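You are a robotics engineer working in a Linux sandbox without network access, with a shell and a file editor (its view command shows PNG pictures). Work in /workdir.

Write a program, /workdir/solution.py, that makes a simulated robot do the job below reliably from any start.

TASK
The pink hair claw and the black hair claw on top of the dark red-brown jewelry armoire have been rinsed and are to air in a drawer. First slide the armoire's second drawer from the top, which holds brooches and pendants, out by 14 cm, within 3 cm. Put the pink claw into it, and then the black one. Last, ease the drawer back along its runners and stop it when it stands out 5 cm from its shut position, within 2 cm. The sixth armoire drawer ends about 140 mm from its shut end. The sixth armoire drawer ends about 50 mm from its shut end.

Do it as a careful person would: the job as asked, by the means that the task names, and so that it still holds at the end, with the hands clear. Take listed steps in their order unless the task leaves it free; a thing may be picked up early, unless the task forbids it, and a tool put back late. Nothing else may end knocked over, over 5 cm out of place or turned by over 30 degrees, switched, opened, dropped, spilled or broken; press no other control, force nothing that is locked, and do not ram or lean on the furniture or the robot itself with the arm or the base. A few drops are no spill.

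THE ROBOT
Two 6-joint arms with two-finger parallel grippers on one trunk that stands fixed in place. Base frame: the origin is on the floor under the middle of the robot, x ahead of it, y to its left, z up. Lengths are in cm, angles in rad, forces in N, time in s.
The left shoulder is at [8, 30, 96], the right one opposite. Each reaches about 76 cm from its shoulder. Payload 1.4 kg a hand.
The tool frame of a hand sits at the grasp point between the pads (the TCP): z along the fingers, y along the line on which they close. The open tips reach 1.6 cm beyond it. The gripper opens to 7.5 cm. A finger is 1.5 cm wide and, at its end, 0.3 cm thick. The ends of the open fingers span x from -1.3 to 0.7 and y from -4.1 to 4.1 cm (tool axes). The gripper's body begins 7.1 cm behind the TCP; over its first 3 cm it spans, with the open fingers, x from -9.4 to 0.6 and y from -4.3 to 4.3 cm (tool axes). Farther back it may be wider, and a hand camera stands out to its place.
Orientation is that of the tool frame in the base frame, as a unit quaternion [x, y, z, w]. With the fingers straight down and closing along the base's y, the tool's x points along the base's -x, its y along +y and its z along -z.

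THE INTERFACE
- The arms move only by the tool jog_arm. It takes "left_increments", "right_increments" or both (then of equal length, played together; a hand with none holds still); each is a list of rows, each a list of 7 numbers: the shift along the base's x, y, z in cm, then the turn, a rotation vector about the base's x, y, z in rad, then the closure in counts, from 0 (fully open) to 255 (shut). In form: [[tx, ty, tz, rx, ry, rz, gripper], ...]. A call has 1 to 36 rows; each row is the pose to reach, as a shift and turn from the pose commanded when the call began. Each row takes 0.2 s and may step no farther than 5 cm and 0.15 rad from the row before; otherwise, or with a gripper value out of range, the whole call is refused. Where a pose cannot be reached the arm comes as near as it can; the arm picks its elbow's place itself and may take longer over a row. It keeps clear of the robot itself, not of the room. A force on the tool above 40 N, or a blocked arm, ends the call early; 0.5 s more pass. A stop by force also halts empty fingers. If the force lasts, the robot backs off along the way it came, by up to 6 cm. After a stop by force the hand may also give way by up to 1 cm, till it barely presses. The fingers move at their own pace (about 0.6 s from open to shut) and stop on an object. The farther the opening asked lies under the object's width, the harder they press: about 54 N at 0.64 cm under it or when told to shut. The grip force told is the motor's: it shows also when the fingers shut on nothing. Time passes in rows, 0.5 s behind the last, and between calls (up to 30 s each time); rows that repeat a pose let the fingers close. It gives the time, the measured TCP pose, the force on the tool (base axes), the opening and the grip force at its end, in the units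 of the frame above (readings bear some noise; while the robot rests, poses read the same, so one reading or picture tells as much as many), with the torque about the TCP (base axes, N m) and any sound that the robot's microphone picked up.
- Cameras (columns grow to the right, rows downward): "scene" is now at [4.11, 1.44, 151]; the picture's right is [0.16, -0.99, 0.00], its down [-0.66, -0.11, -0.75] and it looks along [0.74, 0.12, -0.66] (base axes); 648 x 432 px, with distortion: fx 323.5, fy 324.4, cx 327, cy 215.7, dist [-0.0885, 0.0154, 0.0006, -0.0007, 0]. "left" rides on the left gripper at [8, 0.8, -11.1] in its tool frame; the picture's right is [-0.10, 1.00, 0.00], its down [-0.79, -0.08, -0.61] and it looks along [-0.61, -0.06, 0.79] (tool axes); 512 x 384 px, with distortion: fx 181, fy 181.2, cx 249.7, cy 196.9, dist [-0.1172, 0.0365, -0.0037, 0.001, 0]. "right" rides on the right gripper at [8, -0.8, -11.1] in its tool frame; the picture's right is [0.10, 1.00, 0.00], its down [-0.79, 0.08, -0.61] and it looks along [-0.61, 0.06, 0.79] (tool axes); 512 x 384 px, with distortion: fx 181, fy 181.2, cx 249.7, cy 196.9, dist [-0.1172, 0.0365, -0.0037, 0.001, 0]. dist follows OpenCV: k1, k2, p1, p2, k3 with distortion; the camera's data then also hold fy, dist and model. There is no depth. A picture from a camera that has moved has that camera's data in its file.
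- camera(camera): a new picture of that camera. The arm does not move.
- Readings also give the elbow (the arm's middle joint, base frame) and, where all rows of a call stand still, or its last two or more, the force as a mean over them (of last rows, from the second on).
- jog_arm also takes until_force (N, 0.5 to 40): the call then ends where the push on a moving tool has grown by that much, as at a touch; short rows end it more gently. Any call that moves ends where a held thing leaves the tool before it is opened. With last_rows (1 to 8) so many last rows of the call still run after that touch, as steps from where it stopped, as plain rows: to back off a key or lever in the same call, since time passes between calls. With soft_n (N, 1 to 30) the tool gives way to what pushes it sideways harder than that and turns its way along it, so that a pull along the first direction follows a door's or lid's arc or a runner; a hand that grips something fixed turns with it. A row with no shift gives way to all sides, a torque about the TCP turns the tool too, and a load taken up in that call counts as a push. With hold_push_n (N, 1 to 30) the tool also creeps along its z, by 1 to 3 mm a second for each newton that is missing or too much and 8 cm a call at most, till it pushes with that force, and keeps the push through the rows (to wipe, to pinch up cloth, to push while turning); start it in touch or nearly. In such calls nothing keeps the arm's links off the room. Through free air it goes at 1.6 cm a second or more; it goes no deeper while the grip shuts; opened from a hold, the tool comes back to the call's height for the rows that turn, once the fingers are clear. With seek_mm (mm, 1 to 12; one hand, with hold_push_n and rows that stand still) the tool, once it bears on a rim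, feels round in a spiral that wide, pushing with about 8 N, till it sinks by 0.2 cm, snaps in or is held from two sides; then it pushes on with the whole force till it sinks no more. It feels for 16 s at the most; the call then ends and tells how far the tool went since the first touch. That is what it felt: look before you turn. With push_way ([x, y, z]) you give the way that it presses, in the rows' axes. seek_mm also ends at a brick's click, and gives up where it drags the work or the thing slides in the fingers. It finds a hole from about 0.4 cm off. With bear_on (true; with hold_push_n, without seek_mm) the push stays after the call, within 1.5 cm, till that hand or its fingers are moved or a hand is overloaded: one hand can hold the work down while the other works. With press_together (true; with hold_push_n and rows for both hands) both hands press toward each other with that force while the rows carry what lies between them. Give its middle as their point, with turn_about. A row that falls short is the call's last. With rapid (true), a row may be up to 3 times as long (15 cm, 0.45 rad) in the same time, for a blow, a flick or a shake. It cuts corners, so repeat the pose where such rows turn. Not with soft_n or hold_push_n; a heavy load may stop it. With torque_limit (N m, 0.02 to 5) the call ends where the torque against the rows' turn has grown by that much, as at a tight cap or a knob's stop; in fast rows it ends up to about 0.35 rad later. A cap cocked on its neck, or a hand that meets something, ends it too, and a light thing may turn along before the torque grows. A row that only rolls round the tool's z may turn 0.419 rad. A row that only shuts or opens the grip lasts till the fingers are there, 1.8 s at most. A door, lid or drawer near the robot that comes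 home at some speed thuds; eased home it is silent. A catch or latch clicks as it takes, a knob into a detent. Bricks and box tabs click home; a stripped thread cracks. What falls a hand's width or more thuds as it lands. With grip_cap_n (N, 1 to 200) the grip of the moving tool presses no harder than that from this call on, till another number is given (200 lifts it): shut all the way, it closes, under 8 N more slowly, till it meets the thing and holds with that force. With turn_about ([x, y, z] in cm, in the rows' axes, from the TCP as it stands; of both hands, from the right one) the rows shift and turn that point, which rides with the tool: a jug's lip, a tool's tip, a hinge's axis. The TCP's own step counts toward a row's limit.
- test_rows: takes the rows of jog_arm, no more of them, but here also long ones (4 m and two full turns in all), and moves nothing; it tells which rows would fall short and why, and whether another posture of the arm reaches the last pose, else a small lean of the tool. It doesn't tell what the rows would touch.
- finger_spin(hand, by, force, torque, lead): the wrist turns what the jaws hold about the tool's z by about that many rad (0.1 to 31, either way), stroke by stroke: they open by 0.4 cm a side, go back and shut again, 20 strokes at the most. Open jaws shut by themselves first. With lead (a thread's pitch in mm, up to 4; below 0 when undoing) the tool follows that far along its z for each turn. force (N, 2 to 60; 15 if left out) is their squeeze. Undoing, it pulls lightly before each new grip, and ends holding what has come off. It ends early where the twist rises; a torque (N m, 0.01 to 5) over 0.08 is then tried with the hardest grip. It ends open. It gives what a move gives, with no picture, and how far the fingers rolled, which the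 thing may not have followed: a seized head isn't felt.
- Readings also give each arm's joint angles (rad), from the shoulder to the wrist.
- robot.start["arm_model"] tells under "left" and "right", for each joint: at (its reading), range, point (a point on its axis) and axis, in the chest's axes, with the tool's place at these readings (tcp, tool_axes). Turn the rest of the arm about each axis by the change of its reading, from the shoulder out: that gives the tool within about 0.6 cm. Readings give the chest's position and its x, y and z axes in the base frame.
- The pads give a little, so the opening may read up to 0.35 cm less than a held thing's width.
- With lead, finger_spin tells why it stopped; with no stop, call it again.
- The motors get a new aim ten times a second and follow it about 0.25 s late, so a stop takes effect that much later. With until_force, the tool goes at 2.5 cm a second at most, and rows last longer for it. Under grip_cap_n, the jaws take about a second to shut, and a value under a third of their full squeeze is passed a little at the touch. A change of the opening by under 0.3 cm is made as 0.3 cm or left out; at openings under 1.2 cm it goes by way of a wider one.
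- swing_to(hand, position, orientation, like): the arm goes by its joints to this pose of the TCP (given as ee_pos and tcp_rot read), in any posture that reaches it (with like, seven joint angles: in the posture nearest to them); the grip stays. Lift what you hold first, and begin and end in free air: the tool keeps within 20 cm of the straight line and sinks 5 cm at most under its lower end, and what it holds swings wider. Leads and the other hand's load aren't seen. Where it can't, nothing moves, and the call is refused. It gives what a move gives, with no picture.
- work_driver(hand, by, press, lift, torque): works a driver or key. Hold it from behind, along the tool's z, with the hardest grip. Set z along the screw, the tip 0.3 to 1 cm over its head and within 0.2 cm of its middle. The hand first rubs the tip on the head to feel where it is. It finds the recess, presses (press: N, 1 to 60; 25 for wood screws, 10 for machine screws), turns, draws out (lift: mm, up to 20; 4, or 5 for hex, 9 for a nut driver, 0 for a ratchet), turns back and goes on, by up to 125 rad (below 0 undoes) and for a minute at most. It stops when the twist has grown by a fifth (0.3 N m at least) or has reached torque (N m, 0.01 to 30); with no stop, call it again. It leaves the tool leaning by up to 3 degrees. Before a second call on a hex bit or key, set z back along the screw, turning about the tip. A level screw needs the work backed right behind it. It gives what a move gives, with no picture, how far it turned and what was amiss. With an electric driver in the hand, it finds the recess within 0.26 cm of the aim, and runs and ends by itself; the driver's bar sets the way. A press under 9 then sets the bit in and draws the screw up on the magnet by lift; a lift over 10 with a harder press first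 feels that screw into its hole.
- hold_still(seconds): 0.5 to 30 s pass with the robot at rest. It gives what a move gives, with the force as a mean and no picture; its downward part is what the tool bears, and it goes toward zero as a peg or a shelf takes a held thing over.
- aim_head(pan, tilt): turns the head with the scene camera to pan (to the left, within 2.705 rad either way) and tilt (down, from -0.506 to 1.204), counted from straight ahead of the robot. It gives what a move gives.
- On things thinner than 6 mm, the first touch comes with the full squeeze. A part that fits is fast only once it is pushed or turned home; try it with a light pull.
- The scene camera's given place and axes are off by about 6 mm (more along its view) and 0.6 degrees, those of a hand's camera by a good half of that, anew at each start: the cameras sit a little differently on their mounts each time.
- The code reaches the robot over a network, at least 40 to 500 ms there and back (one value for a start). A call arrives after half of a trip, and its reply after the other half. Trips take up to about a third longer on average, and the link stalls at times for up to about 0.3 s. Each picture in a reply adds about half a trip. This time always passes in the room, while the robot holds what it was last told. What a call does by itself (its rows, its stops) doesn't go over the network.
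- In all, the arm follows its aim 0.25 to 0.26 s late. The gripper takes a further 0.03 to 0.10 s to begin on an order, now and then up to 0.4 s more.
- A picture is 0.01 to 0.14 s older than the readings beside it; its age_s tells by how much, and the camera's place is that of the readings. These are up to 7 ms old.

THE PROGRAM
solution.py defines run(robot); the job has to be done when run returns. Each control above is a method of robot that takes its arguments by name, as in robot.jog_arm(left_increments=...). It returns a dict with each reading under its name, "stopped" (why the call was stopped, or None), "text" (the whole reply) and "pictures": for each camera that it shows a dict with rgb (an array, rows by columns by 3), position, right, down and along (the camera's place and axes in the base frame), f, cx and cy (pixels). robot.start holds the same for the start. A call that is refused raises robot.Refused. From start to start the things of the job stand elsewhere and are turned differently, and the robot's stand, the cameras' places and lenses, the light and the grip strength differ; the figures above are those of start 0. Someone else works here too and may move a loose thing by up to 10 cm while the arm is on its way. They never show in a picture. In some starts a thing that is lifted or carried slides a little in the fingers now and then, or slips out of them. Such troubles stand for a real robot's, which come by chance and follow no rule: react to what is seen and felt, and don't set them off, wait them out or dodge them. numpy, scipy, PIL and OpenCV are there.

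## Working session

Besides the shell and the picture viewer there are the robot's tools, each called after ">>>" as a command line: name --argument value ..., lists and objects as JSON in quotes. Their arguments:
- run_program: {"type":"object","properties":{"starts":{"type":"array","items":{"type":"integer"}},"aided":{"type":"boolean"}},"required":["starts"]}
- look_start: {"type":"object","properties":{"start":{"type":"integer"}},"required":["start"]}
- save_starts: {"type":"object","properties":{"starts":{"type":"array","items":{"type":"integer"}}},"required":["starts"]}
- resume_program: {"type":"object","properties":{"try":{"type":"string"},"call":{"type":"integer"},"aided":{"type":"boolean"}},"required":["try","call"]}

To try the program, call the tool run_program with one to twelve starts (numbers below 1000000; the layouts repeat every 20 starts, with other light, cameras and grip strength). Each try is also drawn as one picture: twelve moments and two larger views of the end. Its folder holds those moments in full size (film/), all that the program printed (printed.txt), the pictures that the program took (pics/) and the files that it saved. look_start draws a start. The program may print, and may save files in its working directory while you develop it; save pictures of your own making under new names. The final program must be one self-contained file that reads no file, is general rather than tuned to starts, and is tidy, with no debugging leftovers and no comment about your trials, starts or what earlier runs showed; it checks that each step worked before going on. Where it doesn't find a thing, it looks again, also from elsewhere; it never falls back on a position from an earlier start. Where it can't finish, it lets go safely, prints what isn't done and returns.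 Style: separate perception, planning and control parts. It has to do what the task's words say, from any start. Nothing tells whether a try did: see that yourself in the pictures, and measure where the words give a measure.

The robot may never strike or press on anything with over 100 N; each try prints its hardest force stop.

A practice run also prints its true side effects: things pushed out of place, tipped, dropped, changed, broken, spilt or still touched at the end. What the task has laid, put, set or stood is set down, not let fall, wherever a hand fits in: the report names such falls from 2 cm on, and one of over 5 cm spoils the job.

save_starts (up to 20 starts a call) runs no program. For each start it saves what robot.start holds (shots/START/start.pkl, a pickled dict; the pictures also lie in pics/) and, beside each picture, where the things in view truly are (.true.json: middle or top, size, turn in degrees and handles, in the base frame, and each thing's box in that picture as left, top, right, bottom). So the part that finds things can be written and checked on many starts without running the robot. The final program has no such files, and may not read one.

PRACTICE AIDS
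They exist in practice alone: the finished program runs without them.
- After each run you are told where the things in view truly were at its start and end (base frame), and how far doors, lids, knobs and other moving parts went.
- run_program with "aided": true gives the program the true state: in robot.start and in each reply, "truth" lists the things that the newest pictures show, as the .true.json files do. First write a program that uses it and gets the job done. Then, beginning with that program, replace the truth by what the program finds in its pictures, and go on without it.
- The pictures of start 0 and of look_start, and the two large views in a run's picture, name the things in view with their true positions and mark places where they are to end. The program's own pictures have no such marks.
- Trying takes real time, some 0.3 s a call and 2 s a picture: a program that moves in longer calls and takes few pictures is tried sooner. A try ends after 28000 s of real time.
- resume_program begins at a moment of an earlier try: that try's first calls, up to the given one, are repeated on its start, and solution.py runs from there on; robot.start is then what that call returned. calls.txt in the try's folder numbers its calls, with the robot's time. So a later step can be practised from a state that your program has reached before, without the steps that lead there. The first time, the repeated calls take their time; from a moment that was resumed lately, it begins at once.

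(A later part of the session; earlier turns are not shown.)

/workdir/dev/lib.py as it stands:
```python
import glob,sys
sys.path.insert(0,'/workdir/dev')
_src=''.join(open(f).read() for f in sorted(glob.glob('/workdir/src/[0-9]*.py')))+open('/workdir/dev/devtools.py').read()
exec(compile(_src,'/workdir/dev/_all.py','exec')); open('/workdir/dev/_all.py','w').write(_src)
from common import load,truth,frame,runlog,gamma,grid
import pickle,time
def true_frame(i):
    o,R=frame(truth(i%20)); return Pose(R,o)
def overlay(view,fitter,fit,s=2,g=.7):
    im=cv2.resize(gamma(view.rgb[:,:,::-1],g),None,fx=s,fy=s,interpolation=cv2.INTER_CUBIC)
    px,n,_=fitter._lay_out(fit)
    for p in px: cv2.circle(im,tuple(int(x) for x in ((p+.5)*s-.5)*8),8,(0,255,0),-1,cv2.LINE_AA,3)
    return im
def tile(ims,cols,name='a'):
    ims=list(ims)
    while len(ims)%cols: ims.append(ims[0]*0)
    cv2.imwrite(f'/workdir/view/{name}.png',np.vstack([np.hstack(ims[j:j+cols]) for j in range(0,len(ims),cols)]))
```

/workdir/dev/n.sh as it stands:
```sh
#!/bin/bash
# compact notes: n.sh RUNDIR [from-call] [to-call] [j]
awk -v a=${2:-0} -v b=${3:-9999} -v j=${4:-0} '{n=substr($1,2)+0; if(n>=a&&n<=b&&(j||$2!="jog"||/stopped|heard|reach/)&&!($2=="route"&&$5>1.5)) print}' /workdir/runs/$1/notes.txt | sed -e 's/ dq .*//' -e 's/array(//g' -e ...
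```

```bash
cd /workdir; dev/n.sh 023_start207 30 85 1 | cut -c1-220
```

```text
[30] jog l 8 [ 1.6 0.35 -1.66] -> [ -4.63 -18.67 108.09] F [-1. -1. -1.] gap 7.51 0.00 stopped in row 8 (left hand): the force on the tool changed by as much as was asked; the commanded pose now lies 
[31] jog l 4 [ 0.51 0.35 -0.91] -> [ -4.87 -18.95 107.46] F [-1. -0. -0.] gap 7.51 0.00 
[32] jog l 3 [ 0.23 0.05 -0.23] -> [ -5.11 -19.03 107.31] F [-4. -2. -3.] gap 7.51 0.00 
[33] hand left 0.81 283 d [ 0.1 0.12 0.11 -0.1 -0.06 0.02] opening 15.04
[33] refined [ 0.15 -0.11 -0.12] 3.74 0.75 1.00
[34] jog l 8 [ 2.02 0.26 -2.45] -> [ -7.02 -19.2 105.11] F [-2. -0. 0.] gap 7.51 0.20 
[35] hand left 0.78 258 d [ 0.01 -0.17 -0.14 0.11 -0.03 0.11] opening 15.04
[36] jog l 6 [0. 0. 0.] -> [ -7.25 -19.41 104.81] F [-4. -0. 0.] gap 3.16 18.00 
[36] put l c2.1 r1.1 s0.89 p43 az-164 y14 at[ 3.1 5. 86.5]
[37] jog l 6 [0.07 0.02 3.04] -> [ -7.19 -19.5 107.82] F [8. 1. 6.] gap 1.36 19.90 heard: thud
[38] jog l 29 [-10.86 -27.18 -12.28] -> [ 5.44 7.35 95.72] F [-0. 0. 1.] gap 1.33 19.50 
[39] hand left 0.79 415 d [ 0.15 -0.03 0.12 0.83 0.44 -1.23] opening 15.04
[40] jog l 11 [ 1.22 1.34 -4.82] -> [ 4.21 6.41 91.05] F [-2. 0. 1.] gap 1.33 19.70 
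[41] hand left 0.76 422 d [-0.17 0.23 -0.22 -0.57 -0.41 0.24] opening 14.81
[42] jog l 10 [ 0.78 1.72 -4.29] -> [ 1.81 5.48 89.06] F [-1. 1. 8.] gap 1.33 19.70 
[43] jog l 5 [-1.07 0.34 -1.98] -> [ 1.66 5.47 88.92] F [-2. -2. 13.] gap 1.33 19.50 
[44] jog l 5 [-1.19 0.32 -1.87] -> [ 1.54 5.48 88.81] F [-6. -2. 17.] gap 1.33 18.70 
[45] jog l 5 [-1.28 0.32 -1.78] -> [ 1.41 5.48 88.67] F [-9. 1. 20.] gap 1.36 19.20 
[46] jog l 11 [-3.77 -2. 6.91] -> [ 7.24 5.76 89.18] F [ 6. -0. 2.] gap 1.33 19.00 
[46] route left room 0.27 [0.27 2.61]
[47] jog l 7 [ 2.02 -1.33 6.29] -> [ 7.77 6.48 93.01] F [ 1. 0. -3.] gap 1.33 18.80 
[48] hand left 0.77 529 d [-0.03 -0.18 0.1 0.2 -0.01 0.42] opening 14.88
[49] jog l 9 [ 3.45 0.45 -2.13] -> [ 5.08 6.56 91.96] F [ 1. -0. 2.] gap 1.33 18.40 
[50] jog l 4 [ 0.64 0.42 -0.74] -> [ 4.45 6.22 91.28] F [-0. -1. 2.] gap 1.33 18.40 
[51] jog l 3 [ 0.17 0.12 -0.2 ] -> [ 4.29 6.13 91.11] F [-0. 0. 2.] gap 1.33 18.90 
[52] hand left 0.82 440 d [-0.01 0.24 -0.12 -0.38 -0.2 -0.04] opening 14.82
[53] jog l 10 [ 1.04 1.47 -4.42] -> [ 2.41 5.47 88.73] F [-4. -1. 9.] gap 1.33 18.70 
[54] jog l 4 [-0.59 0.36 -1.73] -> [ 2.32 5.46 88.63] F [-7. -1. 13.] gap 1.33 18.90 
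[55] jog l 4 [-0.66 0.34 -1.65] -> [ 1.86 5.41 88.49] F [-8. -2. 17.] gap 1.33 19.10 
[56] jog l 4 [-1.02 0.28 -1.53] -> [ 1.51 5.36 88.39] F [-7. -0. 20.] gap 1.33 19.50 
[57] jog l 11 [-3.62 -2.11 7.13] -> [ 6.42 5.49 89.02] F [ 5. 2. -1.] gap 1.33 19.20 
[57] route left room 0.70 [0.7 2.61]
[58] jog l 7 [ 1.24 -1.64 6.45] -> [ 7.66 6.89 94.05] F [-2. 2. -4.] gap 1.33 18.10 
[59] hand left 0.80 532 d [ 0.16 -0.08 0.07 0.4 0.26 -0.14] opening 14.70
[60] jog l 10 [ 3.48 0.98 -3.14] -> [ 4.52 6.45 92.2 ] F [ 1. -2. 1.] gap 1.33 18.50 
[61] jog l 3 [ 0.2 0.31 -0.92] -> [ 4.36 6.21 91.23] F [-0. -1. 1.] gap 1.33 18.60 
[62] hand left 0.80 437 d [-0.03 0.24 -0.15 -0.28 -0.09 0.03] opening 14.70
[63] jog l 11 [ 1.08 1.55 -4.52] -> [ 2.43 5.54 88.69] F [-3. -3. 10.] gap 1.33 18.50 
[64] jog l 4 [-0.57 0.42 -1.7 ] -> [ 2.34 5.51 88.61] F [-6. -3. 13.] gap 1.33 18.60 
[65] jog l 4 [-0.65 0.38 -1.63] -> [ 1.84 5.43 88.49] F [-11. 0. 16.] gap 1.33 18.80 
[66] jog l 4 [-1.04 0.29 -1.53] -> [ 1.54 5.42 88.41] F [-6. -2. 19.] gap 1.33 19.40 
[67] jog l 11 [-3.62 -2.07 7.13] -> [ 6.32 5.37 89.04] F [ 6. -0. -2.] gap 1.33 18.80 
[67] RETRY ~~~~~~~~^^^^^^^^^^^^^^^^^
[68] jog l 7 [-0.02 0.01 -2.72] -> [ 6.01 5.56 88.77] F [ 6. -2. 9.] gap 1.33 18.50 
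[69] jog l 2 [0. 0. 0.] -> [ 5.95 5.48 88.64] F [4. 0. 6.] gap 2.86 0.70 
[70] jog l 8 [-3.36 -1.48 4.68] -> [10.21 6.51 90.87] F [ 6. -0. -1.] gap 2.86 0.50 
[70] route left room 0.00 [-0.8 6. ]
[71] jog l 15 [-19.2 23.33 26.86] -> [ 29.68 -19.03 117.45] F [ 2. -2. -4.] gap 2.82 0.10 
[72] scene 0.87 423 opening 16.80 0.12
[72] rests [('right', 2.6, 0.31), (' side', 1.9, 0.2), (' down', 2.4, 0.3)]
[72] rests [('right', -1.3, -0.15), (' side', -2.2, -0.22), (' down', -1.3, -0.16)]
[72] found pink [([-24.4, -12.2, 103.1]), 3.43, 'upright', 0.31, 1.0), ([-14.5, -21.1, 103.1]), 0.6, 'upside down', -0.16, 1.0)]
[72] rests [('right', 8.9, 0.82), (' side', 7.4, 0.65), (' down', 6.8, 0.72)]
[72] rests [('right', 2.0, 0.38), (' side', 2.0, 0.34), (' down', 1.8, 0.3)]
[72] found black [([ -5.2, 19.5, 103.1]), 0.47, 'upright', 0.82, 0.96), ([-33.1, -15.6, 103.1]), 0.32, 'upright', 0.38, 0.63)]
[72] look l c6.5 r5.7 s0.34 p20 az140 y-14 at[ 9. -2. 102.8]
[73] jog l 17 [ 21.79 -15.17 -14.44] -> [ 9.18 -2. 103.29] F [0. 1. 2.] gap 2.82 0.00 
[74] hand left 0.77 408 d [0.15 0.32 0.2 0.26 0.29 0.92] opening 17.16
[74] rests [('right', 7.9, 0.69), (' side', 5.7, 0.53), (' down', 5.4, 0.62), ('s end', 6.2, 0.84), ('aning', 5.7, 0.77)]
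[74] rests [('right', 3.5, 0.49), (' side', 3.4, 0.51), (' down', 2.7, 0.5), ('s end', 2.7, 0.51), ('aning', 2.8, 0.51)]
[74] found pink [([ 7.5, 7. , 84.1]), 2.42, 'upright', 0.69, 1.0), ([-5.3, -6.1, 84.1]), 1.39, 'upright', 0.49, 0.56)]
[74] option 1 True 3.10 l c8.2 r0.4 s0.65 p22 az141 y-0 at[ 6.7 7.5 86.4] l c1.1 r1.5 s0.95 p35 az168 y-12 at[ 4.8 -5.1 87.3]
[75] jog l 2 [0. 0. 0.] -> [ 9.33 -1.67 103.44] F [-1. 1. -0.] gap 6.02 0.10 
[76] jog l 24 [ 0.58 -6.83 -6.69] -> [ 9.39 5.59 96.62] F [1. 0. 0.] gap 6.02 0.00 
[77] hand left 0.72 387 d [-0.36 -0.28 -0.12 -0.72 -0.32 0.79] opening 16.94
[77] refined [ 0.26 -0.15 -0.01] 9.29 0.88 0.70
[77] take l c8.4 r0.5 s0.65 p21 az145 y-0 at[ 6.9 7.4 86.4]
[77] route left room 1.28 [2.08 1.28]
[78] jog l 3 [-0.66 -0.15 -1.73] -> [ 9.54 5.31 94.46] F [ 5. -1. 1.] gap 6.02 0.00 
[79] hand left 0.73 339 d [ 0.02 0.01 -0.05 -0.13 -0.1 -0.11] opening 16.92
[79] refined [-0.15 0.02 0.11] 1.44 0.88 0.59
[80] jog l 10 [ 1.61 -1.02 -4.1 ] -> [ 7.97 6.51 91.02] F [0. 1. 2.] gap 6.02 0.10 
[81] jog l 3 [-0.03 0.02 -0.58] -> [ 8.07 6.61 90.31] F [-0. -0. 2.] gap 6.02 0.00 
[82] hand left 0.72 309 d [-0.35 -0.28 0.13 -0.88 0.24 0. ] opening 16.44
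[82] refined [-0.13 -0.08 0.05] -0.86 0.26 0.37
[83] jog l 9 [ 1. -0.93 -3.85] -> [ 6.15 7.35 87.1 ] F [-0. 1. 3.] gap 6.02 0.10 
[84] jog l 3 [-0.48 -0.04 -0.44] -> [ 6.13 7.47 87. ] F [0. 1. 4.] gap 6.02 0.10 
[85] jog l 3 [-0.51 0.05 -0.36] -> [ 6.03 7.52 86.85] F [3. 0. 4.] gap 6.02 0.00 
```

```bash
cd /workdir; dev/n.sh 023_start816 33 75 1 | cut -c1-220
```

```text
[33] jog l 5 [ 1.27 0.93 -0.67] -> [ -7.68 -16.1 106.96] F [-8. 1. -4.] gap 7.49 0.20 
[34] jog l 3 [ 0.25 0.1 -0.3 ] -> [ -8.26 -16.21 106.99] F [ 3. -0. 2.] gap 7.49 0.00 
[35] jog l 3 [-0.22 -0.01 -0.3 ] -> [ -8.1 -16.29 106.44] F [ 5. -1. 3.] gap 7.49 0.10 
[36] hand left 0.83 142 d [ 0.04 0.28 -0.07 -0.01 -0.11 0.34] opening 15.79
[36] refined [-0.02 0.03 0.08] 3.32 0.52 1.00
[37] jog l 7 [ 2.02 1.11 -1.52] -> [ -8.22 -16.17 106.11] F [-0. 0. -2.] gap 7.49 0.00 stopped in row 3 (left hand): the force on the tool changed by as much as was asked; the commanded pose now lies 
[38] jog l 7 [ 1.88 0.94 -1.26] -> [ -9.87 -16.72 105.22] F [-13. -0. -6.] gap 7.49 0.10 
[39] jog l 3 [ 0.22 0.22 -0.29] -> [-10.06 -16.95 105.08] F [-4. -1. -0.] gap 7.49 0.10 
[40] hand left 0.85 128 d [ 0.04 0.08 -0.06 -0.09 0. 0.15] opening 15.79
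[41] jog l 6 [0. 0. 0.] -> [-10.33 -16.9 105. ] F [ 3. -0. 2.] gap 3.36 16.70 
[42] jog l 3 [-0.17 0.06 -0.13] -> [-10.28 -16.92 105.01] F [ 6. -1. 4.] gap 3.36 17.00 
[43] jog l 2 [0. 0. 0.] -> [-10.14 -16.96 104.89] F [-1. 0. -0.] gap 7.49 0.10 
[44] jog l 9 [-4.56 -2.13 4.06] -> [ -5.79 -15.48 108.06] F [ 8. -1. 4.] gap 7.49 0.00 
[45] jog l 13 [-33.7 5.45 10.02] -> [ 27.59 -23.95 118.8 ] F [ 1. -2. 2.] gap 7.49 0.20 
[46] scene 0.89 371 opening 15.81 0.13
[46] rests [('right', 10.6, 0.84), (' side', 10.4, 0.89), (' down', 9.8, 0.87)]
[46] rests [('right', 2.2, 0.26), (' side', 1.3, 0.14), (' down', 2.1, 0.27)]
[46] found pink [([-13.3, -19.1, 103.1]), 1.42, 'upright', 0.84, 1.0), ([-24.9, -12.4, 103.1]), 3.38, 'upright', 0.26, 1.0)]
[46] rests [('right', 8.0, 0.71), (' side', 7.1, 0.62), (' down', 6.2, 0.62)]
[46] rests [('right', 1.0, 0.18), (' side', 1.1, 0.2), (' down', 0.9, 0.15)]
[46] found black [([ -5. , -0. , 103.1]), 0.85, 'upright', 0.71, 1.0), ([-33.1, -15.3, 103.1]), 3.5, 'upright', 0.18, 0.65)]
[46] option 0 False 6.00 l c2.4 r0.6 s0.12 p55 az171 y0 at[-12.6 -19.2 105. ] l c3.6 r0.9 s1.09 p44 az177 y-11 at[ 3.2 4.1 87. ]
[47] jog l 2 [0. 0. 0.] -> [ 27.61 -23.95 118.75] F [ 1. -1. 1.] gap 7.49 0.00 
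[48] jog l 13 [35.12 -1.05 -8.15] -> [ -6.71 -19.66 110.54] F [-11. -4. -7.] gap 7.49 0.00 
[49] hand left 0.84 171 d [-0.08 -0.51 0.06 -0.09 0.62 -0.05] opening 15.81
[49] refined [ 0.79 0.72 -0.42] -36.95 0.60 1.00
[50] jog l 14 [-34.32 1.38 7.68] -> [ 26.69 -24.17 118.22] F [ 1. -0. 1.] gap 7.49 0.00 
[51] scene 0.90 371 opening 15.77 0.14
[51] rests [('right', 10.6, 0.85), (' side', 10.5, 0.89), (' down', 9.8, 0.88)]
[51] rests [('right', 2.2, 0.26), (' side', 1.3, 0.14), (' down', 1.9, 0.24)]
[51] found pink [([-13.2, -19.1, 103.1]), 1.45, 'upright', 0.85, 1.0), ([-24.7, -12.4, 103.1]), 3.4, 'upright', 0.26, 1.0)]
[51] rests [('right', 8.2, 0.71), (' side', 6.9, 0.66), (' down', 6.2, 0.61)]
[51] rests [('right', 1.2, 0.22), (' side', 1.2, 0.22), (' down', 0.9, 0.16)]
[51] found black [([ -5.1, 0. , 103.1]), 0.92, 'upright', 0.71, 1.0), ([-33. , -15.2, 103.1]), 3.41, 'upright', 0.22, 0.64)]
[51] option 0 False 2.60 l c6.0 r0.6 s0.12 p57 az174 y0 at[-12.1 -19.2 107.3] l c0.7 r1.5 s0.98 p50 az-177 y10 at[ 2.7 4.4 89.1]
[52] jog l 2 [0. 0. 0.] -> [ 26.7 -24.18 118.19] F [ 1. -1. 1.] gap 7.49 0.00 
[53] jog l 13 [33.75 -1.91 -5.66] -> [ -6.12 -20.06 112.7 ] F [-2. -0. -1.] gap 7.49 0.20 
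[54] hand left 0.88 133 d [ 0.13 -0.25 0.05 -0.01 -0.08 0.37] opening 15.77
[54] refined [ 0.41 0.67 -0.37] -35.71 0.51 1.00
[54] take l c6.0 r0.6 s0.12 p57 az173 y0 at[-12.1 -19.2 107.3]
[55] jog l 3 [ 0.81 -0.4 -1.87] -> [ -6.91 -19.89 111.4 ] F [3. 1. 3.] gap 7.49 0.10 
[56] hand left 0.82 134 d [ 0.06 -0.02 0.08 0.09 -0.05 0.01] opening 15.77
[56] refined [ 0.24 0.39 -0.47] -5.37 0.51 1.00
[57] jog l 9 [ 2.65 -0.54 -3.06] -> [ -9.51 -19.17 108.16] F [-8. -2. -5.] gap 7.49 0.20 
[58] hand left 0.80 139 d [-0.08 0.07 -0.06 -0.5 0.17 0.14] opening 15.77
[58] refined [ 0.12 0.26 -0.14] 0.68 0.49 1.00
[59] jog l 7 [ 2.2 -0.29 -1.43] -> [-11.8 -18.61 106.61] F [-14. -1. -6.] gap 7.49 0.00 
[60] hand left 0.77 112 d [ 0.03 0.13 -0.13 0.49 -0.3 -0.06] opening 15.77
[61] jog l 6 [0. 0. 0.] -> [-11.95 -18.43 106.61] F [-2. 0. -0.] gap 3.10 17.30 
[61] put l c1.0 r1.4 s0.97 p50 az-175 y11 at[ 2.7 4.4 89. ]
[62] jog l 6 [-0.06 -0.01 2.96] -> [-11.81 -18.41 109.4 ] F [-6. -1. -5.] gap 3.10 16.80 
[63] jog l 31 [-18.06 -24.95 -10.83] -> [ 7.93 5.75 98.36] F [ 0. -1. 2.] gap 3.10 17.70 
[64] hand left 0.88 357 d [ 0.22 0.27 0.35 0.17 0.51 -1.1 ] opening 15.76
[65] jog l 13 [ 2.64 1.12 -5.28] -> [ 5.52 5.19 93.54] F [-1. 0. 2.] gap 3.10 17.20 
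[66] hand left 0.94 321 d [-0.06 0.2 -0.16 -0.22 -0.08 -0.17] opening 15.78
[67] jog l 11 [ 2.62 1.12 -4.45] -> [ 2.7 4.53 89.01] F [-1. -1. -0.] gap 3.10 17.50 
[68] jog l 2 [0. 0. 0.] -> [ 2.67 4.48 88.96] F [-2. -0. -0.] gap 4.51 0.00 
[69] jog l 13 [-5.28 -1.65 9.28] -> [ 8.05 5.57 96.73] F [ 1. 0. -2.] gap 4.51 0.10 
[69] look l c6.7 r4.9 s0.20 p23 az119 y-11 at[ 8.1 -4.5 104.3]
[70] jog l 21 [-1.01 9.73 7.75] -> [ 8.24 -4.35 105.1 ] F [-4. -2. -3.] gap 4.51 0.10 
[71] hand left 0.83 355 d [-0.06 0.03 0.53 0.16 -0.64 1.13] opening 15.86
[71] rests [('right', 11.1, 0.94), (' side', 8.4, 0.73), (' down', 8.1, 0.89), ('s end', 8.0, 0.94), ('aning', 8.4, 0.88)]
[71] found pink [([-1.4, 4.4, 84.1]), 3.09, 'upright', 0.94, 1.0)]
[72] jog l 18 [-20.51 17.56 12.73] -> [ 27.34 -23.56 118.54] F [ 1. -3. 1.] gap 4.51 0.00 
[73] scene 0.90 369 opening 15.81 0.14
[73] rests [('right', 8.0, 0.67), (' side', 7.1, 0.62), (' down', 6.3, 0.62)]
[73] rests [('right', 0.9, 0.18), (' side', 1.1, 0.22), (' down', 0.8, 0.13)]
[73] found black [([ -5.5, 0.6, 103.1]), 1.01, 'upright', 0.67, 1.0), ([-33.1, -15.3, 103.1]), 3.41, 'upright', 0.18, 0.64)]
[73] option 0 False 6.00 l c1.9 r0.6 s0.12 p45 az148 y0 at[ -4.8 0.1 105.2] l c6.5 r1.2 s0.99 p37 az160 y-10 at[ 4.7 -0.3 87.1]
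[73] option 0 False 2.60 l c5.5 r0.6 s0.12 p48 az148 y0 at[ -4.6 0.1 107.5] l c0.4 r1.4 s0.98 p47 az171 y7 at[ 2.9 -4.7 89. ]
[74] jog l 2 [0. 0. 0.] -> [ 27.4 -23.62 118.61] F [ 0. -1. 1.] gap 7.49 0.10 
[75] jog l 13 [ 29.27 -18.47 -5.18] -> [ -0.12 -2.92 113.77] F [-9. 1. -6.] gap 7.49 0.10 
```

```bash
cd /workdir/dev; export OMP_NUM_THREADS=1 OPENBLAS_NUM_THREADS=1; cat tr.py; python3 tr.py 023_start207 | head -40; ./n.sh 023_start207 20 37 | cut -c1-220; ./n.sh 023_start816 20 33 | cut -c1-220
```

```text
import pickle,sys,numpy as np
from lib import *
L=pickle.load(open(f'/workdir/runs/{sys.argv[1]}/log.pkl','rb')); i=int(sys.argv[1].split('start')[1]); T=true_frame(i).inverse(); last={}
for n,(name,kw,r) in enumerate(L['calls']):
    o=[]
    for t in r.get('truth',[]):
        if t['name']=='hair claw' or 'claw jaw' in t['name'] and 0: o.append((tuple(T.carry([t['centre']])[0].round(1)),round((t.get('yaw') or 0)+np.degrees(heading_of(T.R[:,0])))%360))
    if o and o!=last: print(n+1,name,o); last=o
1 aim_head [((-8.5, -17.9, 105.2), 350), ((-4.5, 18.7, 105.2), 212)]
36 jog_arm [((-8.6, -18.1, 105.2), 352), ((-4.5, 18.7, 105.2), 212)]
37 jog_arm [((-8.3, -18.1, 105.5), 353), ((-4.5, 18.7, 105.2), 212)]
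38 jog_arm [((4.6, 8.0, 93.0), 0), ((-4.5, 18.7, 105.2), 212)]
40 jog_arm [((3.3, 7.2, 88.2), 1), ((-4.5, 18.7, 105.2), 212)]
42 jog_arm [((1.1, 6.1, 86.6), 3), ((-4.5, 18.7, 105.2), 212)]
43 jog_arm [((0.9, 6.2, 86.6), 3), ((-4.5, 18.7, 105.2), 212)]
44 jog_arm [((0.7, 6.2, 86.6), 3), ((-4.5, 18.7, 105.2), 212)]
45 jog_arm [((0.6, 6.2, 86.6), 3), ((-4.5, 18.7, 105.2), 212)]
46 jog_arm [((6.3, 6.2, 86.7), 1), ((-4.5, 18.7, 105.2), 212)]
47 jog_arm [((7.0, 6.8, 90.3), 0), ((-4.5, 18.7, 105.2), 212)]
49 jog_arm [((4.2, 7.4, 89.3), 358), ((-4.5, 18.7, 105.2), 212)]
50 jog_arm [((3.5, 7.1, 88.6), 359), ((-4.5, 18.7, 105.2), 212)]
51 jog_arm [((3.4, 7.0, 88.5), 359), ((-4.5, 18.7, 105.2), 212)]
53 jog_arm [((1.6, 6.1, 86.3), 0), ((-4.5, 18.7, 105.2), 212)]
54 jog_arm [((1.5, 6.1, 86.3), 0), ((-4.5, 18.7, 105.2), 212)]
55 jog_arm [((1.0, 6.0, 86.3), 0), ((-4.5, 18.7, 105.2), 212)]
56 jog_arm [((0.6, 6.0, 86.3), 1), ((-4.5, 18.7, 105.2), 212)]
57 jog_arm [((5.4, 5.8, 86.4), 2), ((-4.5, 18.7, 105.2), 212)]
58 jog_arm [((6.7, 7.2, 91.3), 358), ((-4.5, 18.7, 105.2), 212)]
60 jog_arm [((3.3, 7.2, 89.5), 358), ((-4.5, 18.7, 105.2), 212)]
61 jog_arm [((3.2, 6.9, 88.5), 358), ((-4.5, 18.7, 105.2), 212)]
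63 jog_arm [((1.5, 5.9, 86.3), 1), ((-4.5, 18.7, 105.2), 212)]
64 jog_arm [((1.4, 5.9, 86.3), 1), ((-4.5, 18.7, 105.2), 212)]
65 jog_arm [((0.9, 5.9, 86.3), 1), ((-4.5, 18.7, 105.2), 212)]
66 jog_arm [((0.5, 5.9, 86.3), 1), ((-4.5, 18.7, 105.2), 212)]
67 jog_arm [((5.2, 5.6, 86.5), 2), ((-4.5, 18.7, 105.2), 212)]
68 jog_arm [((4.9, 5.7, 86.3), 2), ((-4.5, 18.7, 105.2), 212)]
69 jog_arm [((4.8, 5.7, 86.2), 2), ((-4.5, 18.7, 105.2), 212)]
70 jog_arm [((8.8, 6.9, 88.4), 358), ((-4.5, 18.7, 105.2), 212)]
71 jog_arm [((8.5, 7.1, 86.2), 323), ((-4.5, 18.7, 105.2), 212)]
88 jog_arm [((8.7, 7.4, 86.2), 326), ((-4.5, 18.7, 105.2), 212)]
89 jog_arm [((9.1, 7.2, 87.3), 326), ((-4.5, 18.7, 105.2), 212)]
90 jog_arm [((10.8, -5.4, 96.0), 7), ((-4.5, 18.7, 105.2), 212)]
92 jog_arm [((7.7, -5.7, 91.8), 11), ((-4.5, 18.7, 105.2), 212)]
93 jog_arm [((7.7, -5.6, 91.3), 11), ((-4.5, 18.7, 105.2), 212)]
95 jog_arm [((6.5, -4.8, 87.3), 10), ((-4.5, 18.7, 105.2), 212)]
96 jog_arm [((6.3, -4.7, 87.1), 9), ((-4.5, 18.7, 105.2), 212)]
97 jog_arm [((6.1, -4.0, 86.2), 9), ((-4.5, 18.7, 105.2), 212)]
117 jog_arm [((6.1, -4.0, 86.2), 9), ((-4.6, 18.8, 105.2), 213)]
[20] scene 0.91 434 opening 15.11 0.12
[20] look l c6.4 r4.5 s0.25 p20 az134 y-12 at[ 7.7 -3.1 103.4]
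[22] hand left 0.82 392 d [ 0.86 0.39 0.94 1.47 -0.84 1.44] opening 15.31
[24] scene 0.89 437 opening 15.04 0.11
[24] rests [('right', 10.8, 0.94), (' side', 9.6, 0.86), (' down', 8.5, 0.84)]
[24] rests [('right', 2.6, 0.31), (' side', 1.8, 0.19), (' down', 2.4, 0.3)]
[24] found pink [([ -8.7, -18.1, 103.1]), -0.28, 'upright', 0.94, 1.0), ([-24.7, -12.4, 103.1]), 3.45, 'upright', 0.31, 1.0)]
[24] rests [('right', 8.8, 0.82), (' side', 7.5, 0.67), (' down', 6.7, 0.72)]
[24] rests [('right', 1.8, 0.35), (' side', 1.8, 0.33), (' down', 1.7, 0.28)]
[24] found black [([ -5.2, 19.5, 103.1]), 0.48, 'upright', 0.82, 0.96), ([-33.1, -15.6, 103.1]), 3.51, 'upright', 0.35, 0.64)]
[24] option 1 False 3.10 l c2.2 r0.6 s0.12 p49 az165 y0 at[ -7.7 -18.4 105.1] l c1.8 r1.2 s0.92 p44 az-166 y13 at[ 2.9 5. 86.8]
[27] hand left 0.88 288 d [ 0.16 -0.75 0.09 -0.72 -0.64 0.7 ] opening 15.04
[27] refined [ 0.38 -0.74 0. ] 15.57 0.90 1.00
[27] take l c2.0 r0.6 s0.12 p45 az180 y-0 at[ -7.3 -18.9 105.1]
[29] hand left 0.79 289 d [-0.26 0.17 -0.3 0.21 -0.11 -0.51] opening 15.04
[29] refined [ 0.1 0.08 -0.03] -9.85 0.90 1.00
[30] jog l 8 [ 1.6 0.35 -1.66] -> [ -4.63 -18.67 108.09] F [-1. -1. -1.] gap 7.51 0.00 stopped in row 8 (left hand): the force on the tool changed by as much as was asked; the commanded pose now lies 
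[33] hand left 0.81 283 d [ 0.1 0.12 0.11 -0.1 -0.06 0.02] opening 15.04
[33] refined [ 0.15 -0.11 -0.12] 3.74 0.75 1.00
[35] hand left 0.78 258 d [ 0.01 -0.17 -0.14 0.11 -0.03 0.11] opening 15.04
[36] put l c2.1 r1.1 s0.89 p43 az-164 y14 at[ 3.1 5. 86.5]
[37] jog l 6 [0.07 0.02 3.04] -> [ -7.19 -19.5 107.82] F [8. 1. 6.] gap 1.36 19.90 heard: thud
[20] route left room 0.77 [0.77 6. ]
[22] scene 0.89 371 opening 15.79 0.15
[22] look l c6.6 r5.3 s0.19 p20 az119 y-9 at[ 8.5 -3.5 103.9]
[24] hand left 0.77 383 d [0.23 0.3 0.9 0.48 0.78 0.29] opening 15.88
[26] scene 0.88 370 opening 15.79 0.14
[26] rests [('right', 12.3, 0.97), (' side', 11.4, 0.97), (' down', 11.4, 0.99)]
[26] rests [('right', 2.3, 0.27), (' side', 1.3, 0.14), (' down', 2.0, 0.25)]
[26] found pink [([-11.5, -18.5, 103.1]), 1.5, 'upright', 0.97, 1.0), ([-24.7, -12.4, 103.1]), 3.39, 'upright', 0.27, 1.0)]
[26] rests [('right', 7.9, 0.69), (' side', 6.9, 0.6), (' down', 6.2, 0.63)]
[26] rests [('right', 0.9, 0.17), (' side', 1.1, 0.2), (' down', 0.8, 0.14)]
[26] found black [([ -5. , 0.1, 103.1]), 0.84, 'upright', 0.69, 1.0), ([-33. , -15.2, 103.1]), 3.52, 'upright', 0.17, 0.66)]
[26] option 0 False 6.00 l c2.1 r0.7 s0.12 p51 az176 y0 at[-11.1 -18.6 105.2] l c4.2 r1.1 s1.12 p44 az169 y-13 at[ 3.4 3.8 87.1]
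[29] hand left 0.81 193 d [-0.16 -0.8 -0.82 -0.45 -0.18 -0.27] opening 15.79
[29] refined [ 0.92 1.14 -0.7 ] 24.60 0.53 1.00
[29] take l c2.1 r0.6 s0.12 p51 az-159 y-0 at[-10.2 -17.3 105.1]
[31] hand left 0.79 142 d [ 0.2 0.39 0.18 -0.1 -0.13 -0.42] opening 15.79
[31] refined [ 0.04 0.2 -0.32] 3.71 0.65 1.00
[32] jog l 10 [ 2.07 1.3 -3.45] -> [ -6.68 -15.36 107.25] F [-4. 1. -4.] gap 7.49 0.10 stopped in row 8 (left hand): the force on the tool changed by as much as was asked; the commanded pose now lies 
```

```bash
cd /workdir/dev; cat devtools.py; cat s1.py; cat sum.py
```

```text
import pickle, time, traceback
np.set_printoptions(suppress=True, linewidth=220, precision=2, legacy='1.25')
KEPT = []; CALLS = []; LINES = []
def note(*a):
    LINES.append(f"[{len(CALLS)}] " + " ".join(f"{x:.2f}" if isinstance(x, (float, np.floating)) else str(x) for x in a))
def keep(kind, view, fit, **more):
    pose = fit.pose if fit else view.pose
    if 'claw' in more: more['claw'] = vars(more['claw'])
    KEPT.append(dict(kind=kind, call=len(CALLS) - 1, pose=(pose.R, pose.p), hidden=np.packbits(view.hidden), fit=fit and dict(opening=fit.opening, cover=fit.cover, support=fit.support, count=fit.count), **more))
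def describe(s):
    z = s.pose.R[:, 2]
    return f"{s.arm.side[0]} c{s.cost:.1f} r{s.room:.1f} s{s.slack:.2f} p{np.degrees(np.arccos(-z[2])):.0f} az{np.degrees(np.arctan2(z[1], z[0])):.0f} y{np.degrees(np.arcsin(s.pose.R[2, 1])):.0f} at{s.pose.p.round(1)}"
def trace(hand, rows, options):
    r = hand.readings; s = hand.side
    odd = [l[:200] for l in r['text'].split('\n') if any(k in l.lower() for k in ('sound', 'reach', 'short', 'heard')) ]
    note("  jog", s[0], len(rows), np.array(rows[-1][:3]), "->", hand.pose.p, "F", np.array(r[s + '_force']).round(0), "gap", hand.gap, r[s + '_finger_force'], r['stopped'] or '', *odd)
class Recorder:
    def __init__(self, robot):
        self.robot = robot; self.start = robot.start; self.Refused = robot.Refused; self.t0 = time.time()
    def __getattr__(self, name):
        def call(**kw):
            r = getattr(self.robot, name)(**kw); CALLS.append((name, kw, r)); return r
        return call
    def save(self):
        pickle.dump(dict(start=self.start, calls=CALLS, kept=KEPT), open('log.pkl', 'wb'))
        open('notes.txt', 'w').write("\n".join(LINES) + "\n")
        print('calls', len(CALLS), 'wall', round(time.time() - self.t0))

DROPS = []
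def inject(hand):
    if DROPS and DROPS.pop(0):
        hand.go_by(np.array([0.0, 0, -1.0]), 1.5); hand.open_to(7.5); hand.shut(20); note("INJECTED DROP")

RESUME = None
_run = run
def run(robot):
    if not RESUME: return _run(robot)
    import base64, zlib
    first = pickle.loads(zlib.decompress(base64.b64decode(RESUME['start'])))
    robot = Recorder(robot); now = robot.start; robot.start = first
    job = Job(robot)
    try:
        job.locator.discover(job.scene_view(first['pictures']['scene'])); job.world.robot_base = job.locator.base()
        r = robot.hold_still(seconds=0.5)
        for h in job.hands.values(): h.readings = r
        job.world.opening = RESUME['opening']; job.stowed = RESUME.get('stowed', [])
        for s, g in RESUME.get('gaps', {}).items(): job.hands[s].open_to(g)
        for name, step in job.steps()[RESUME['step']:]: step()
    finally:
        robot.save()
from lib import *
for d in sorted(sum((glob.glob(f'/workdir/runs/{p}*') for p in sys.argv[1:]),[])):
    try: L=pickle.load(open(d+'/log.pkl','rb'))
    except Exception: continue
    C=L['calls']; T=true_frame(int(d.split('start')[1])).inverse()
    for n,(name,kw,r) in enumerate(C):
        if name=='jog_arm' and kw.get('grip_cap_n',200)<100:
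            side='left' if 'left_increments' in kw else 'right'; out=[]; first=None
            for m in range(n,len(C)):
                nm,k2,r2=C[m]
                if nm!='jog_arm' or side+'_increments' not in k2: continue
                if k2[side+'_increments'][-1][6]<255: break
                t=read_tool(r2,side); cl=[x for x in r2.get('truth',[]) if x['name']=='hair claw']
                if not cl: continue
                x=min(cl,key=lambda x:np.linalg.norm(x['centre']-t.p)); p=t.inverse().carry([x['centre']])[0]
                if first is None: first=p
                out.append((np.linalg.norm(p-first),p-first,r2[side+'_finger_gap']))
            if out:
                z=read_tool(r,side).R[2,2]
                print(d.split('/')[-1],n+1,f"gap{r[side+'_finger_gap']:.1f}>{out[-1][2]:.1f} F{r[side+'_finger_force']:.0f} p{np.degrees(np.arccos(-z)):.0f}",first.round(1),'slide',*[f'{o[0]:.1f}' for o in out[1:]],out[-1][1].round(1))
import pickle,sys,glob,re,numpy as np
from lib import *
for d in sorted(glob.glob(f'/workdir/runs/{sys.argv[1]}*')):
    N=open(d+'/notes.txt').read().splitlines(); L=pickle.load(open(d+'/log.pkl','rb')); i=int(d.split('start')[1]); T=true_frame(i).inverse()
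    cnt=lambda s:sum(s in l for l in N)
    tr=lambda r:[(T.carry([t['centre']])[0]) for t in r.get('truth',[]) if t['name']=='hair claw']
    ev=[]; C=L['calls']
    for n in range(1,len(C)):
        name,kw,r=C[n]
        if name!='jog_arm': continue
        side='left' if 'left_increments' in kw else 'right'; rows=kw[side+'_increments']
        prev=next((c for c in C[n-1::-1] if c[0]=='jog_arm' and side+'_increments' in c[1]),None)
        if 'grip_cap_n' in kw and kw['grip_cap_n']<100: ev.append(f"{n+1}:grip{r[side+'_finger_gap']:.1f}")
        if prev and prev[1][side+'_increments'][-1][6]==255 and rows[-1][6]<255 and prev[2][side+'_finger_gap']>0.5:
            p=T.carry([r[side+'_ee_pos']])[0]; near=lambda r:min(tr(r),key=lambda c:np.linalg.norm(c-p),default=None)
            a,b=near(prev[2]),near(r)
            if a is not None and b is not None and np.linalg.norm(a-p)<5: ev.append(f"{n+1}:rel z{a[2]:.1f}>{b[2]:.1f}")
        if 'left the tool' in (r['stopped'] or ''): ev.append(f'{n+1}:SLIP')
        if 'heard' in r['text']: ev.append(f"{n+1}:"+re.search(r'heard: ?(\w+)',r['text']).group(1))
    first=tr(L['start']); moved=set()
    for n,(name,kw,r) in enumerate(C):
        for c in tr(r):
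            if abs(c[2]-105.2)<.05 and len(first)==2 and min(np.linalg.norm(c-f) for f in first)>1.5 and tuple(c.round(0)) not in moved: moved.add(tuple(c.round(0))); ev.append(f'{n+1}:MOVED{c[:2].round(0)}')
    print(d.split('/')[-1],'knobs',cnt('] knob'),'takes',cnt('] take'),'touch',cnt('changed by as much'),'refused',cnt('refused'),'reach',cnt('out of reach'),*ev)
```

```bash
cd /workdir; ls runs runs/023_start1200; cd dev; export OMP_NUM_THREADS=1 OPENBLAS_NUM_THREADS=1; python3 sum.py 023; python3 sum.py 021; ./n.sh 023_start1200 48 75 1 | cut -c1-250
```

```text
runs:
002_start1
003_start1
004_start1
005_start1
006_start13
007_start10
008_start10
008_start13
009_start13
010_start13
010_start4
011_start13
012_start13
013_start10
014_start10
015_start13
016_start2
016_start4
016_start9
017_start13
018_start20
018_start21
018_start23
018_start24
018_start25
018_start26
019_start27
019_start28
019_start31
019_start32
019_start34
019_start41
020_start30
020_start33
020_start35
020_start36
020_start37
020_start38
020_start39
021_start113
021_start13
021_start207
021_start342
021_start451
021_start568
021_start679
021_start784
022_start207
023_start1058
023_start1121
023_start1200
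023_start1314
023_start207
023_start816
023_start930

runs/023_start1200:
calls.txt
film
film.png
log.pkl
notes.txt
pics
printed.txt
solution.py
023_start1058 knobs 2 takes 2 touch 1 refused 0 reach 0 35:grip6.0 43:rel z86.9>86.2 60:grip3.2 68:rel z87.4>86.2
023_start1121 knobs 2 takes 2 touch 3 refused 0 reach 0 37:grip2.7 45:rel z87.1>86.2 62:grip2.8 70:rel z87.3>86.2
023_start1200 knobs 2 takes 3 touch 1 refused 2 reach 0 37:grip6.0 45:rel z87.2>86.2 65:grip2.7 67:SLIP 67:thud 83:grip4.2 90:rel z85.8>84.8
023_start1314 knobs 2 takes 2 touch 3 refused 0 reach 0 36:grip3.2 47:rel z87.5>86.2 66:grip6.1 76:rel z87.2>86.2
023_start207 knobs 2 takes 3 touch 3 refused 0 reach 0 36:grip3.2 37:thud 69:rel z86.3>86.2 88:grip3.2 97:rel z87.1>86.2 117:grip3.2 126:rel z87.4>86.2
023_start816 knobs 2 takes 3 touch 3 refused 0 reach 0 41:grip3.4 43:rel z105.2>105.2 61:grip3.1 68:rel z88.6>86.2 84:grip2.7 92:rel z86.5>86.2 42:MOVED[-13. -19.] 61:MOVED[-15. -18.]
023_start930 knobs 2 takes 2 touch 1 refused 0 reach 0 35:grip3.2 46:rel z86.7>86.2 62:grip3.1 69:rel z87.1>86.2
021_start113 knobs 2 takes 3 touch 0 refused 0 reach 0 36:grip2.7 40:SLIP 57:grip1.3 57:thud 67:rel z87.1>86.2 83:grip3.2 92:rel z87.1>86.2
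021_start13 knobs 2 takes 2 touch 1 refused 0 reach 0 35:grip6.0 46:rel z87.3>86.2 63:grip3.1 75:rel z87.3>86.9
021_start207 knobs 2 takes 2 touch 0 refused 0 reach 4 36:grip3.2 44:rel z87.3>86.2 60:grip6.0 71:rel z87.3>86.2
021_start342 knobs 2 takes 2 touch 2 refused 0 reach 0 36:grip3.2 44:rel z87.5>87.0 64:grip2.7 72:rel z86.9>86.2
021_start451 knobs 2 takes 2 touch 0 refused 0 reach 0 37:grip3.2 46:rel z86.8>86.2 63:grip3.2 71:rel z87.5>86.2
021_start568 knobs 2 takes 2 touch 0 refused 0 reach 0 35:grip2.7 43:rel z86.6>86.2 59:grip3.2 66:rel z87.3>86.2
021_start679 knobs 2 takes 2 touch 3 refused 0 reach 0 37:grip3.1 45:rel z87.2>86.2 66:grip3.2 74:rel z87.7>86.2
021_start784 knobs 2 takes 2 touch 1 refused 0 reach 0 37:grip1.3 37:thud 45:rel z87.1>86.2 62:grip6.0 72:rel z87.0>86.2
[48] hand right 0.83 509 d [ 0.37 -0.05 0.29 0.11 -0.34 0.36] opening 15.46
[48] rests [('right', 11.0, 0.92), (' side', 7.3, 0.71), (' down', 8.0, 0.83), ('s end', 6.6, 0.8), ('aning', 7.3, 0.79)]
[48] found pink [([ 7.5, 3.9, 84.1]), 1.81, 'upright', 0.92, 1.0)]
[49] jog r 17 [-21.57 -38.6 10.52] -> [ -2.86 43.2 117.52] F [2. 2. 2.] gap 7.37 0.10 
[50] scene 0.91 467 opening 15.53 0.10
[50] rests [('right', 10.4, 0.85), (' side', 8.9, 0.78), (' down', 7.7, 0.73)]
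[50] rests [('right', 2.4, 0.31), (' side', 2.5, 0.31), (' down', 2.3, 0.29)]
[50] found black [([-11.4, -1.7, 103.1]), -0.4, 'upright', 0.85, 1.0), ([-31.3, -16.8, 103.1]), 0.76, 'upright', 0.31, 0.86)]
[50] option 0 True 6.00 r c2.1 r0.6 s0.12 p49 az-113 y-0 at[-11.1 -1. 105.1] r c7.6 r1.0 s0.36 p42 az-170 y4 at[ 3.5 1.2 86.7]
[50] option 0 True 2.60 r c5.7 r0.6 s0.12 p52 az-113 y-0 at[-11. -0.8 107.4] r c1.2 r1.4 s0.72 p59 az-118 y-13 at[ 1.8 6.4 89.1]
[51] jog r 2 [0. 0. 0.] -> [ -2.86 43.21 117.5 ] F [1. 2. 1.] gap 7.37 0.00 
[52] jog r 15 [30.01 26.57 -3.96] -> [ -9. 4.59 113.23] F [-3. -2. -2.] gap 7.37 0.00 
[53] hand right 0.95 177 d [ 0.06 0.21 -0.03 0.06 -0.73 -0.88] opening 15.73
[53] refined [-0.08 0.05 -0.02] -3.12 0.80 1.00
[53] take r c5.7 r0.6 s0.12 p52 az-116 y0 at[-11. -0.7 107.4]
[54] jog r 3 [ 0.41 0.86 -1.77] -> [ -8.79 3.72 111.79] F [ 1. -0. 3.] gap 7.37 0.20 
[55] hand right 0.94 178 d [ 0.06 -0.03 -0.03 -0.01 0.03 0.07] opening 15.72
[55] refined [0. 0. 0.] 0.00 0.79 1.00
[56] jog r 9 [ 2.46 1.04 -2.52] -> [ -9.93 1.4 108.91] F [-4. -3. -3.] gap 7.37 0.00 
[57] jog r 3 [0.07 0.02 0.24] -> [-10.11 1.09 108.96] F [-1. -0. 1.] gap 7.37 0.00 
[58] jog r 3 [-0.19 -0.08 0.2 ] -> [-10.03 1.07 108.98] F [2. 1. 0.] gap 7.37 0.00 
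[59] jog r 3 [-0.15 -0.13 0.18] -> [ -9.94 1.37 108.86] F [8. 3. 4.] gap 7.37 0.10 
[60] hand right 0.89 160 d [-0.07 -0.15 -0.17 0.09 0. 0.1 ] opening 15.51
[60] refined [-0.06 0.03 -0. ] 0.67 0.79 1.00
[61] jog r 7 [ 2.07 0.84 -1.24] -> [-10.45 0.37 108.68] F [4. 2. 2.] gap 7.37 0.00 stopped in row 6 (right hand): the force on the tool changed by as much as was asked; the commanded pose now lies on 
[62] jog r 5 [ 1.19 0.45 -1.25] -> [-10.84 -0.37 108.11] F [1. 1. 4.] gap 7.37 0.10 
[63] jog r 3 [ 0.33 0.09 -0.55] -> [-10.96 -0.64 107.17] F [-6. -2. -4.] gap 7.37 0.00 
[64] hand right 0.83 135 d [ 0.09 -0.15 -0. -0.09 0.15 0.39] opening 15.51
[65] jog r 6 [0. 0. 0.] -> [-10.93 -0.95 107.29] F [-4. -2. -1.] gap 2.73 16.10 
[65] put r c1.3 r1.4 s0.73 p59 az-119 y-13 at[ 1.7 6.4 89. ]
[66] jog r 6 [0.06 0.02 3.05] -> [-11.05 -0.99 110.04] F [3. 1. 3.] gap 2.73 16.50 
[67] jog r 26 [-19.75 1.81 -12.26] -> [ 5.39 4.62 101.64] F [ 0. -0. 0.] gap 0.08 0.00 stopped in row 21 (right hand): the held thing left the tool; the commanded pose is now the measured one heard: t
[68] jog r 2 [0. 0. 0.] -> [ 5.37 4.62 101.64] F [-0. 1. -1.] gap 4.09 0.10 
[69] jog r 20 [-18.55 -35.04 15.53] -> [ -3.14 43.18 117.49] F [ 1. 2. -5.] gap 4.09 0.00 
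[70] scene 0.92 466 opening 15.54 0.10
[70] rests [('right', 2.7, 0.32), (' side', 2.7, 0.33), (' down', 2.5, 0.31)]
[70] found black [([-31.1, -16.7, 103.1]), 0.82, 'upright', 0.32, 0.87)]
[70] look r c3.0 r3.4 s0.12 p24 az-107 y24 at[ 3.4 0.1 105.8]
[71] jog r 17 [ 23.02 37.77 -11.51] -> [ 3.63 0.36 106.24] F [-5. -3. -3.] gap 4.09 0.10 
[72] hand right 0.81 521 d [-0.29 0.12 0.15 -0.25 0.39 0.5 ] opening 15.49
[72] rests [('right', 10.2, 0.87), (' side', 6.3, 0.63), (' down', 7.4, 0.8), ('s end', 4.9, 0.71), ('aning', 6.9, 0.79)]
[72] found pink [([ 7.9, 4.8, 84.1]), 1.55, 'upright', 0.87, 1.0)]
[72] rests [('right', 6.4, 0.53), (' side', 7.9, 0.67), (' down', 5.2, 0.54), ('s end', 6.3, 0.68), ('aning', 6.0, 0.56)]
[72] found black [([ 0.9, 11.1, 84.1]), 1.8, 'on its side', 0.67, 1.0)]
[72] option 2 False 4.30 l c17.3 r0.3 s0.67 p58 az122 y10 at[ 2.1 9.6 86.5] l c1.1 r1.3 s0.80 p47 az-160 y15 at[ 3.3 4.7 87.6]
[73] jog l 2 [0. 0. 0.] -> [ 47.9 -15.46 118.05] F [ 0. -0. 0.] gap 6.53 0.10 
[74] jog r 17 [-22.8 -37.56 11.2 ] -> [ -2.95 43.17 117.59] F [0. 2. 3.] gap 4.09 0.10 
[75] jog l 24 [ 16.95 -46.98 -20.87] -> [ 4.24 8.75 97.41] F [-5. 3. -0.] gap 6.53 0.10 
```

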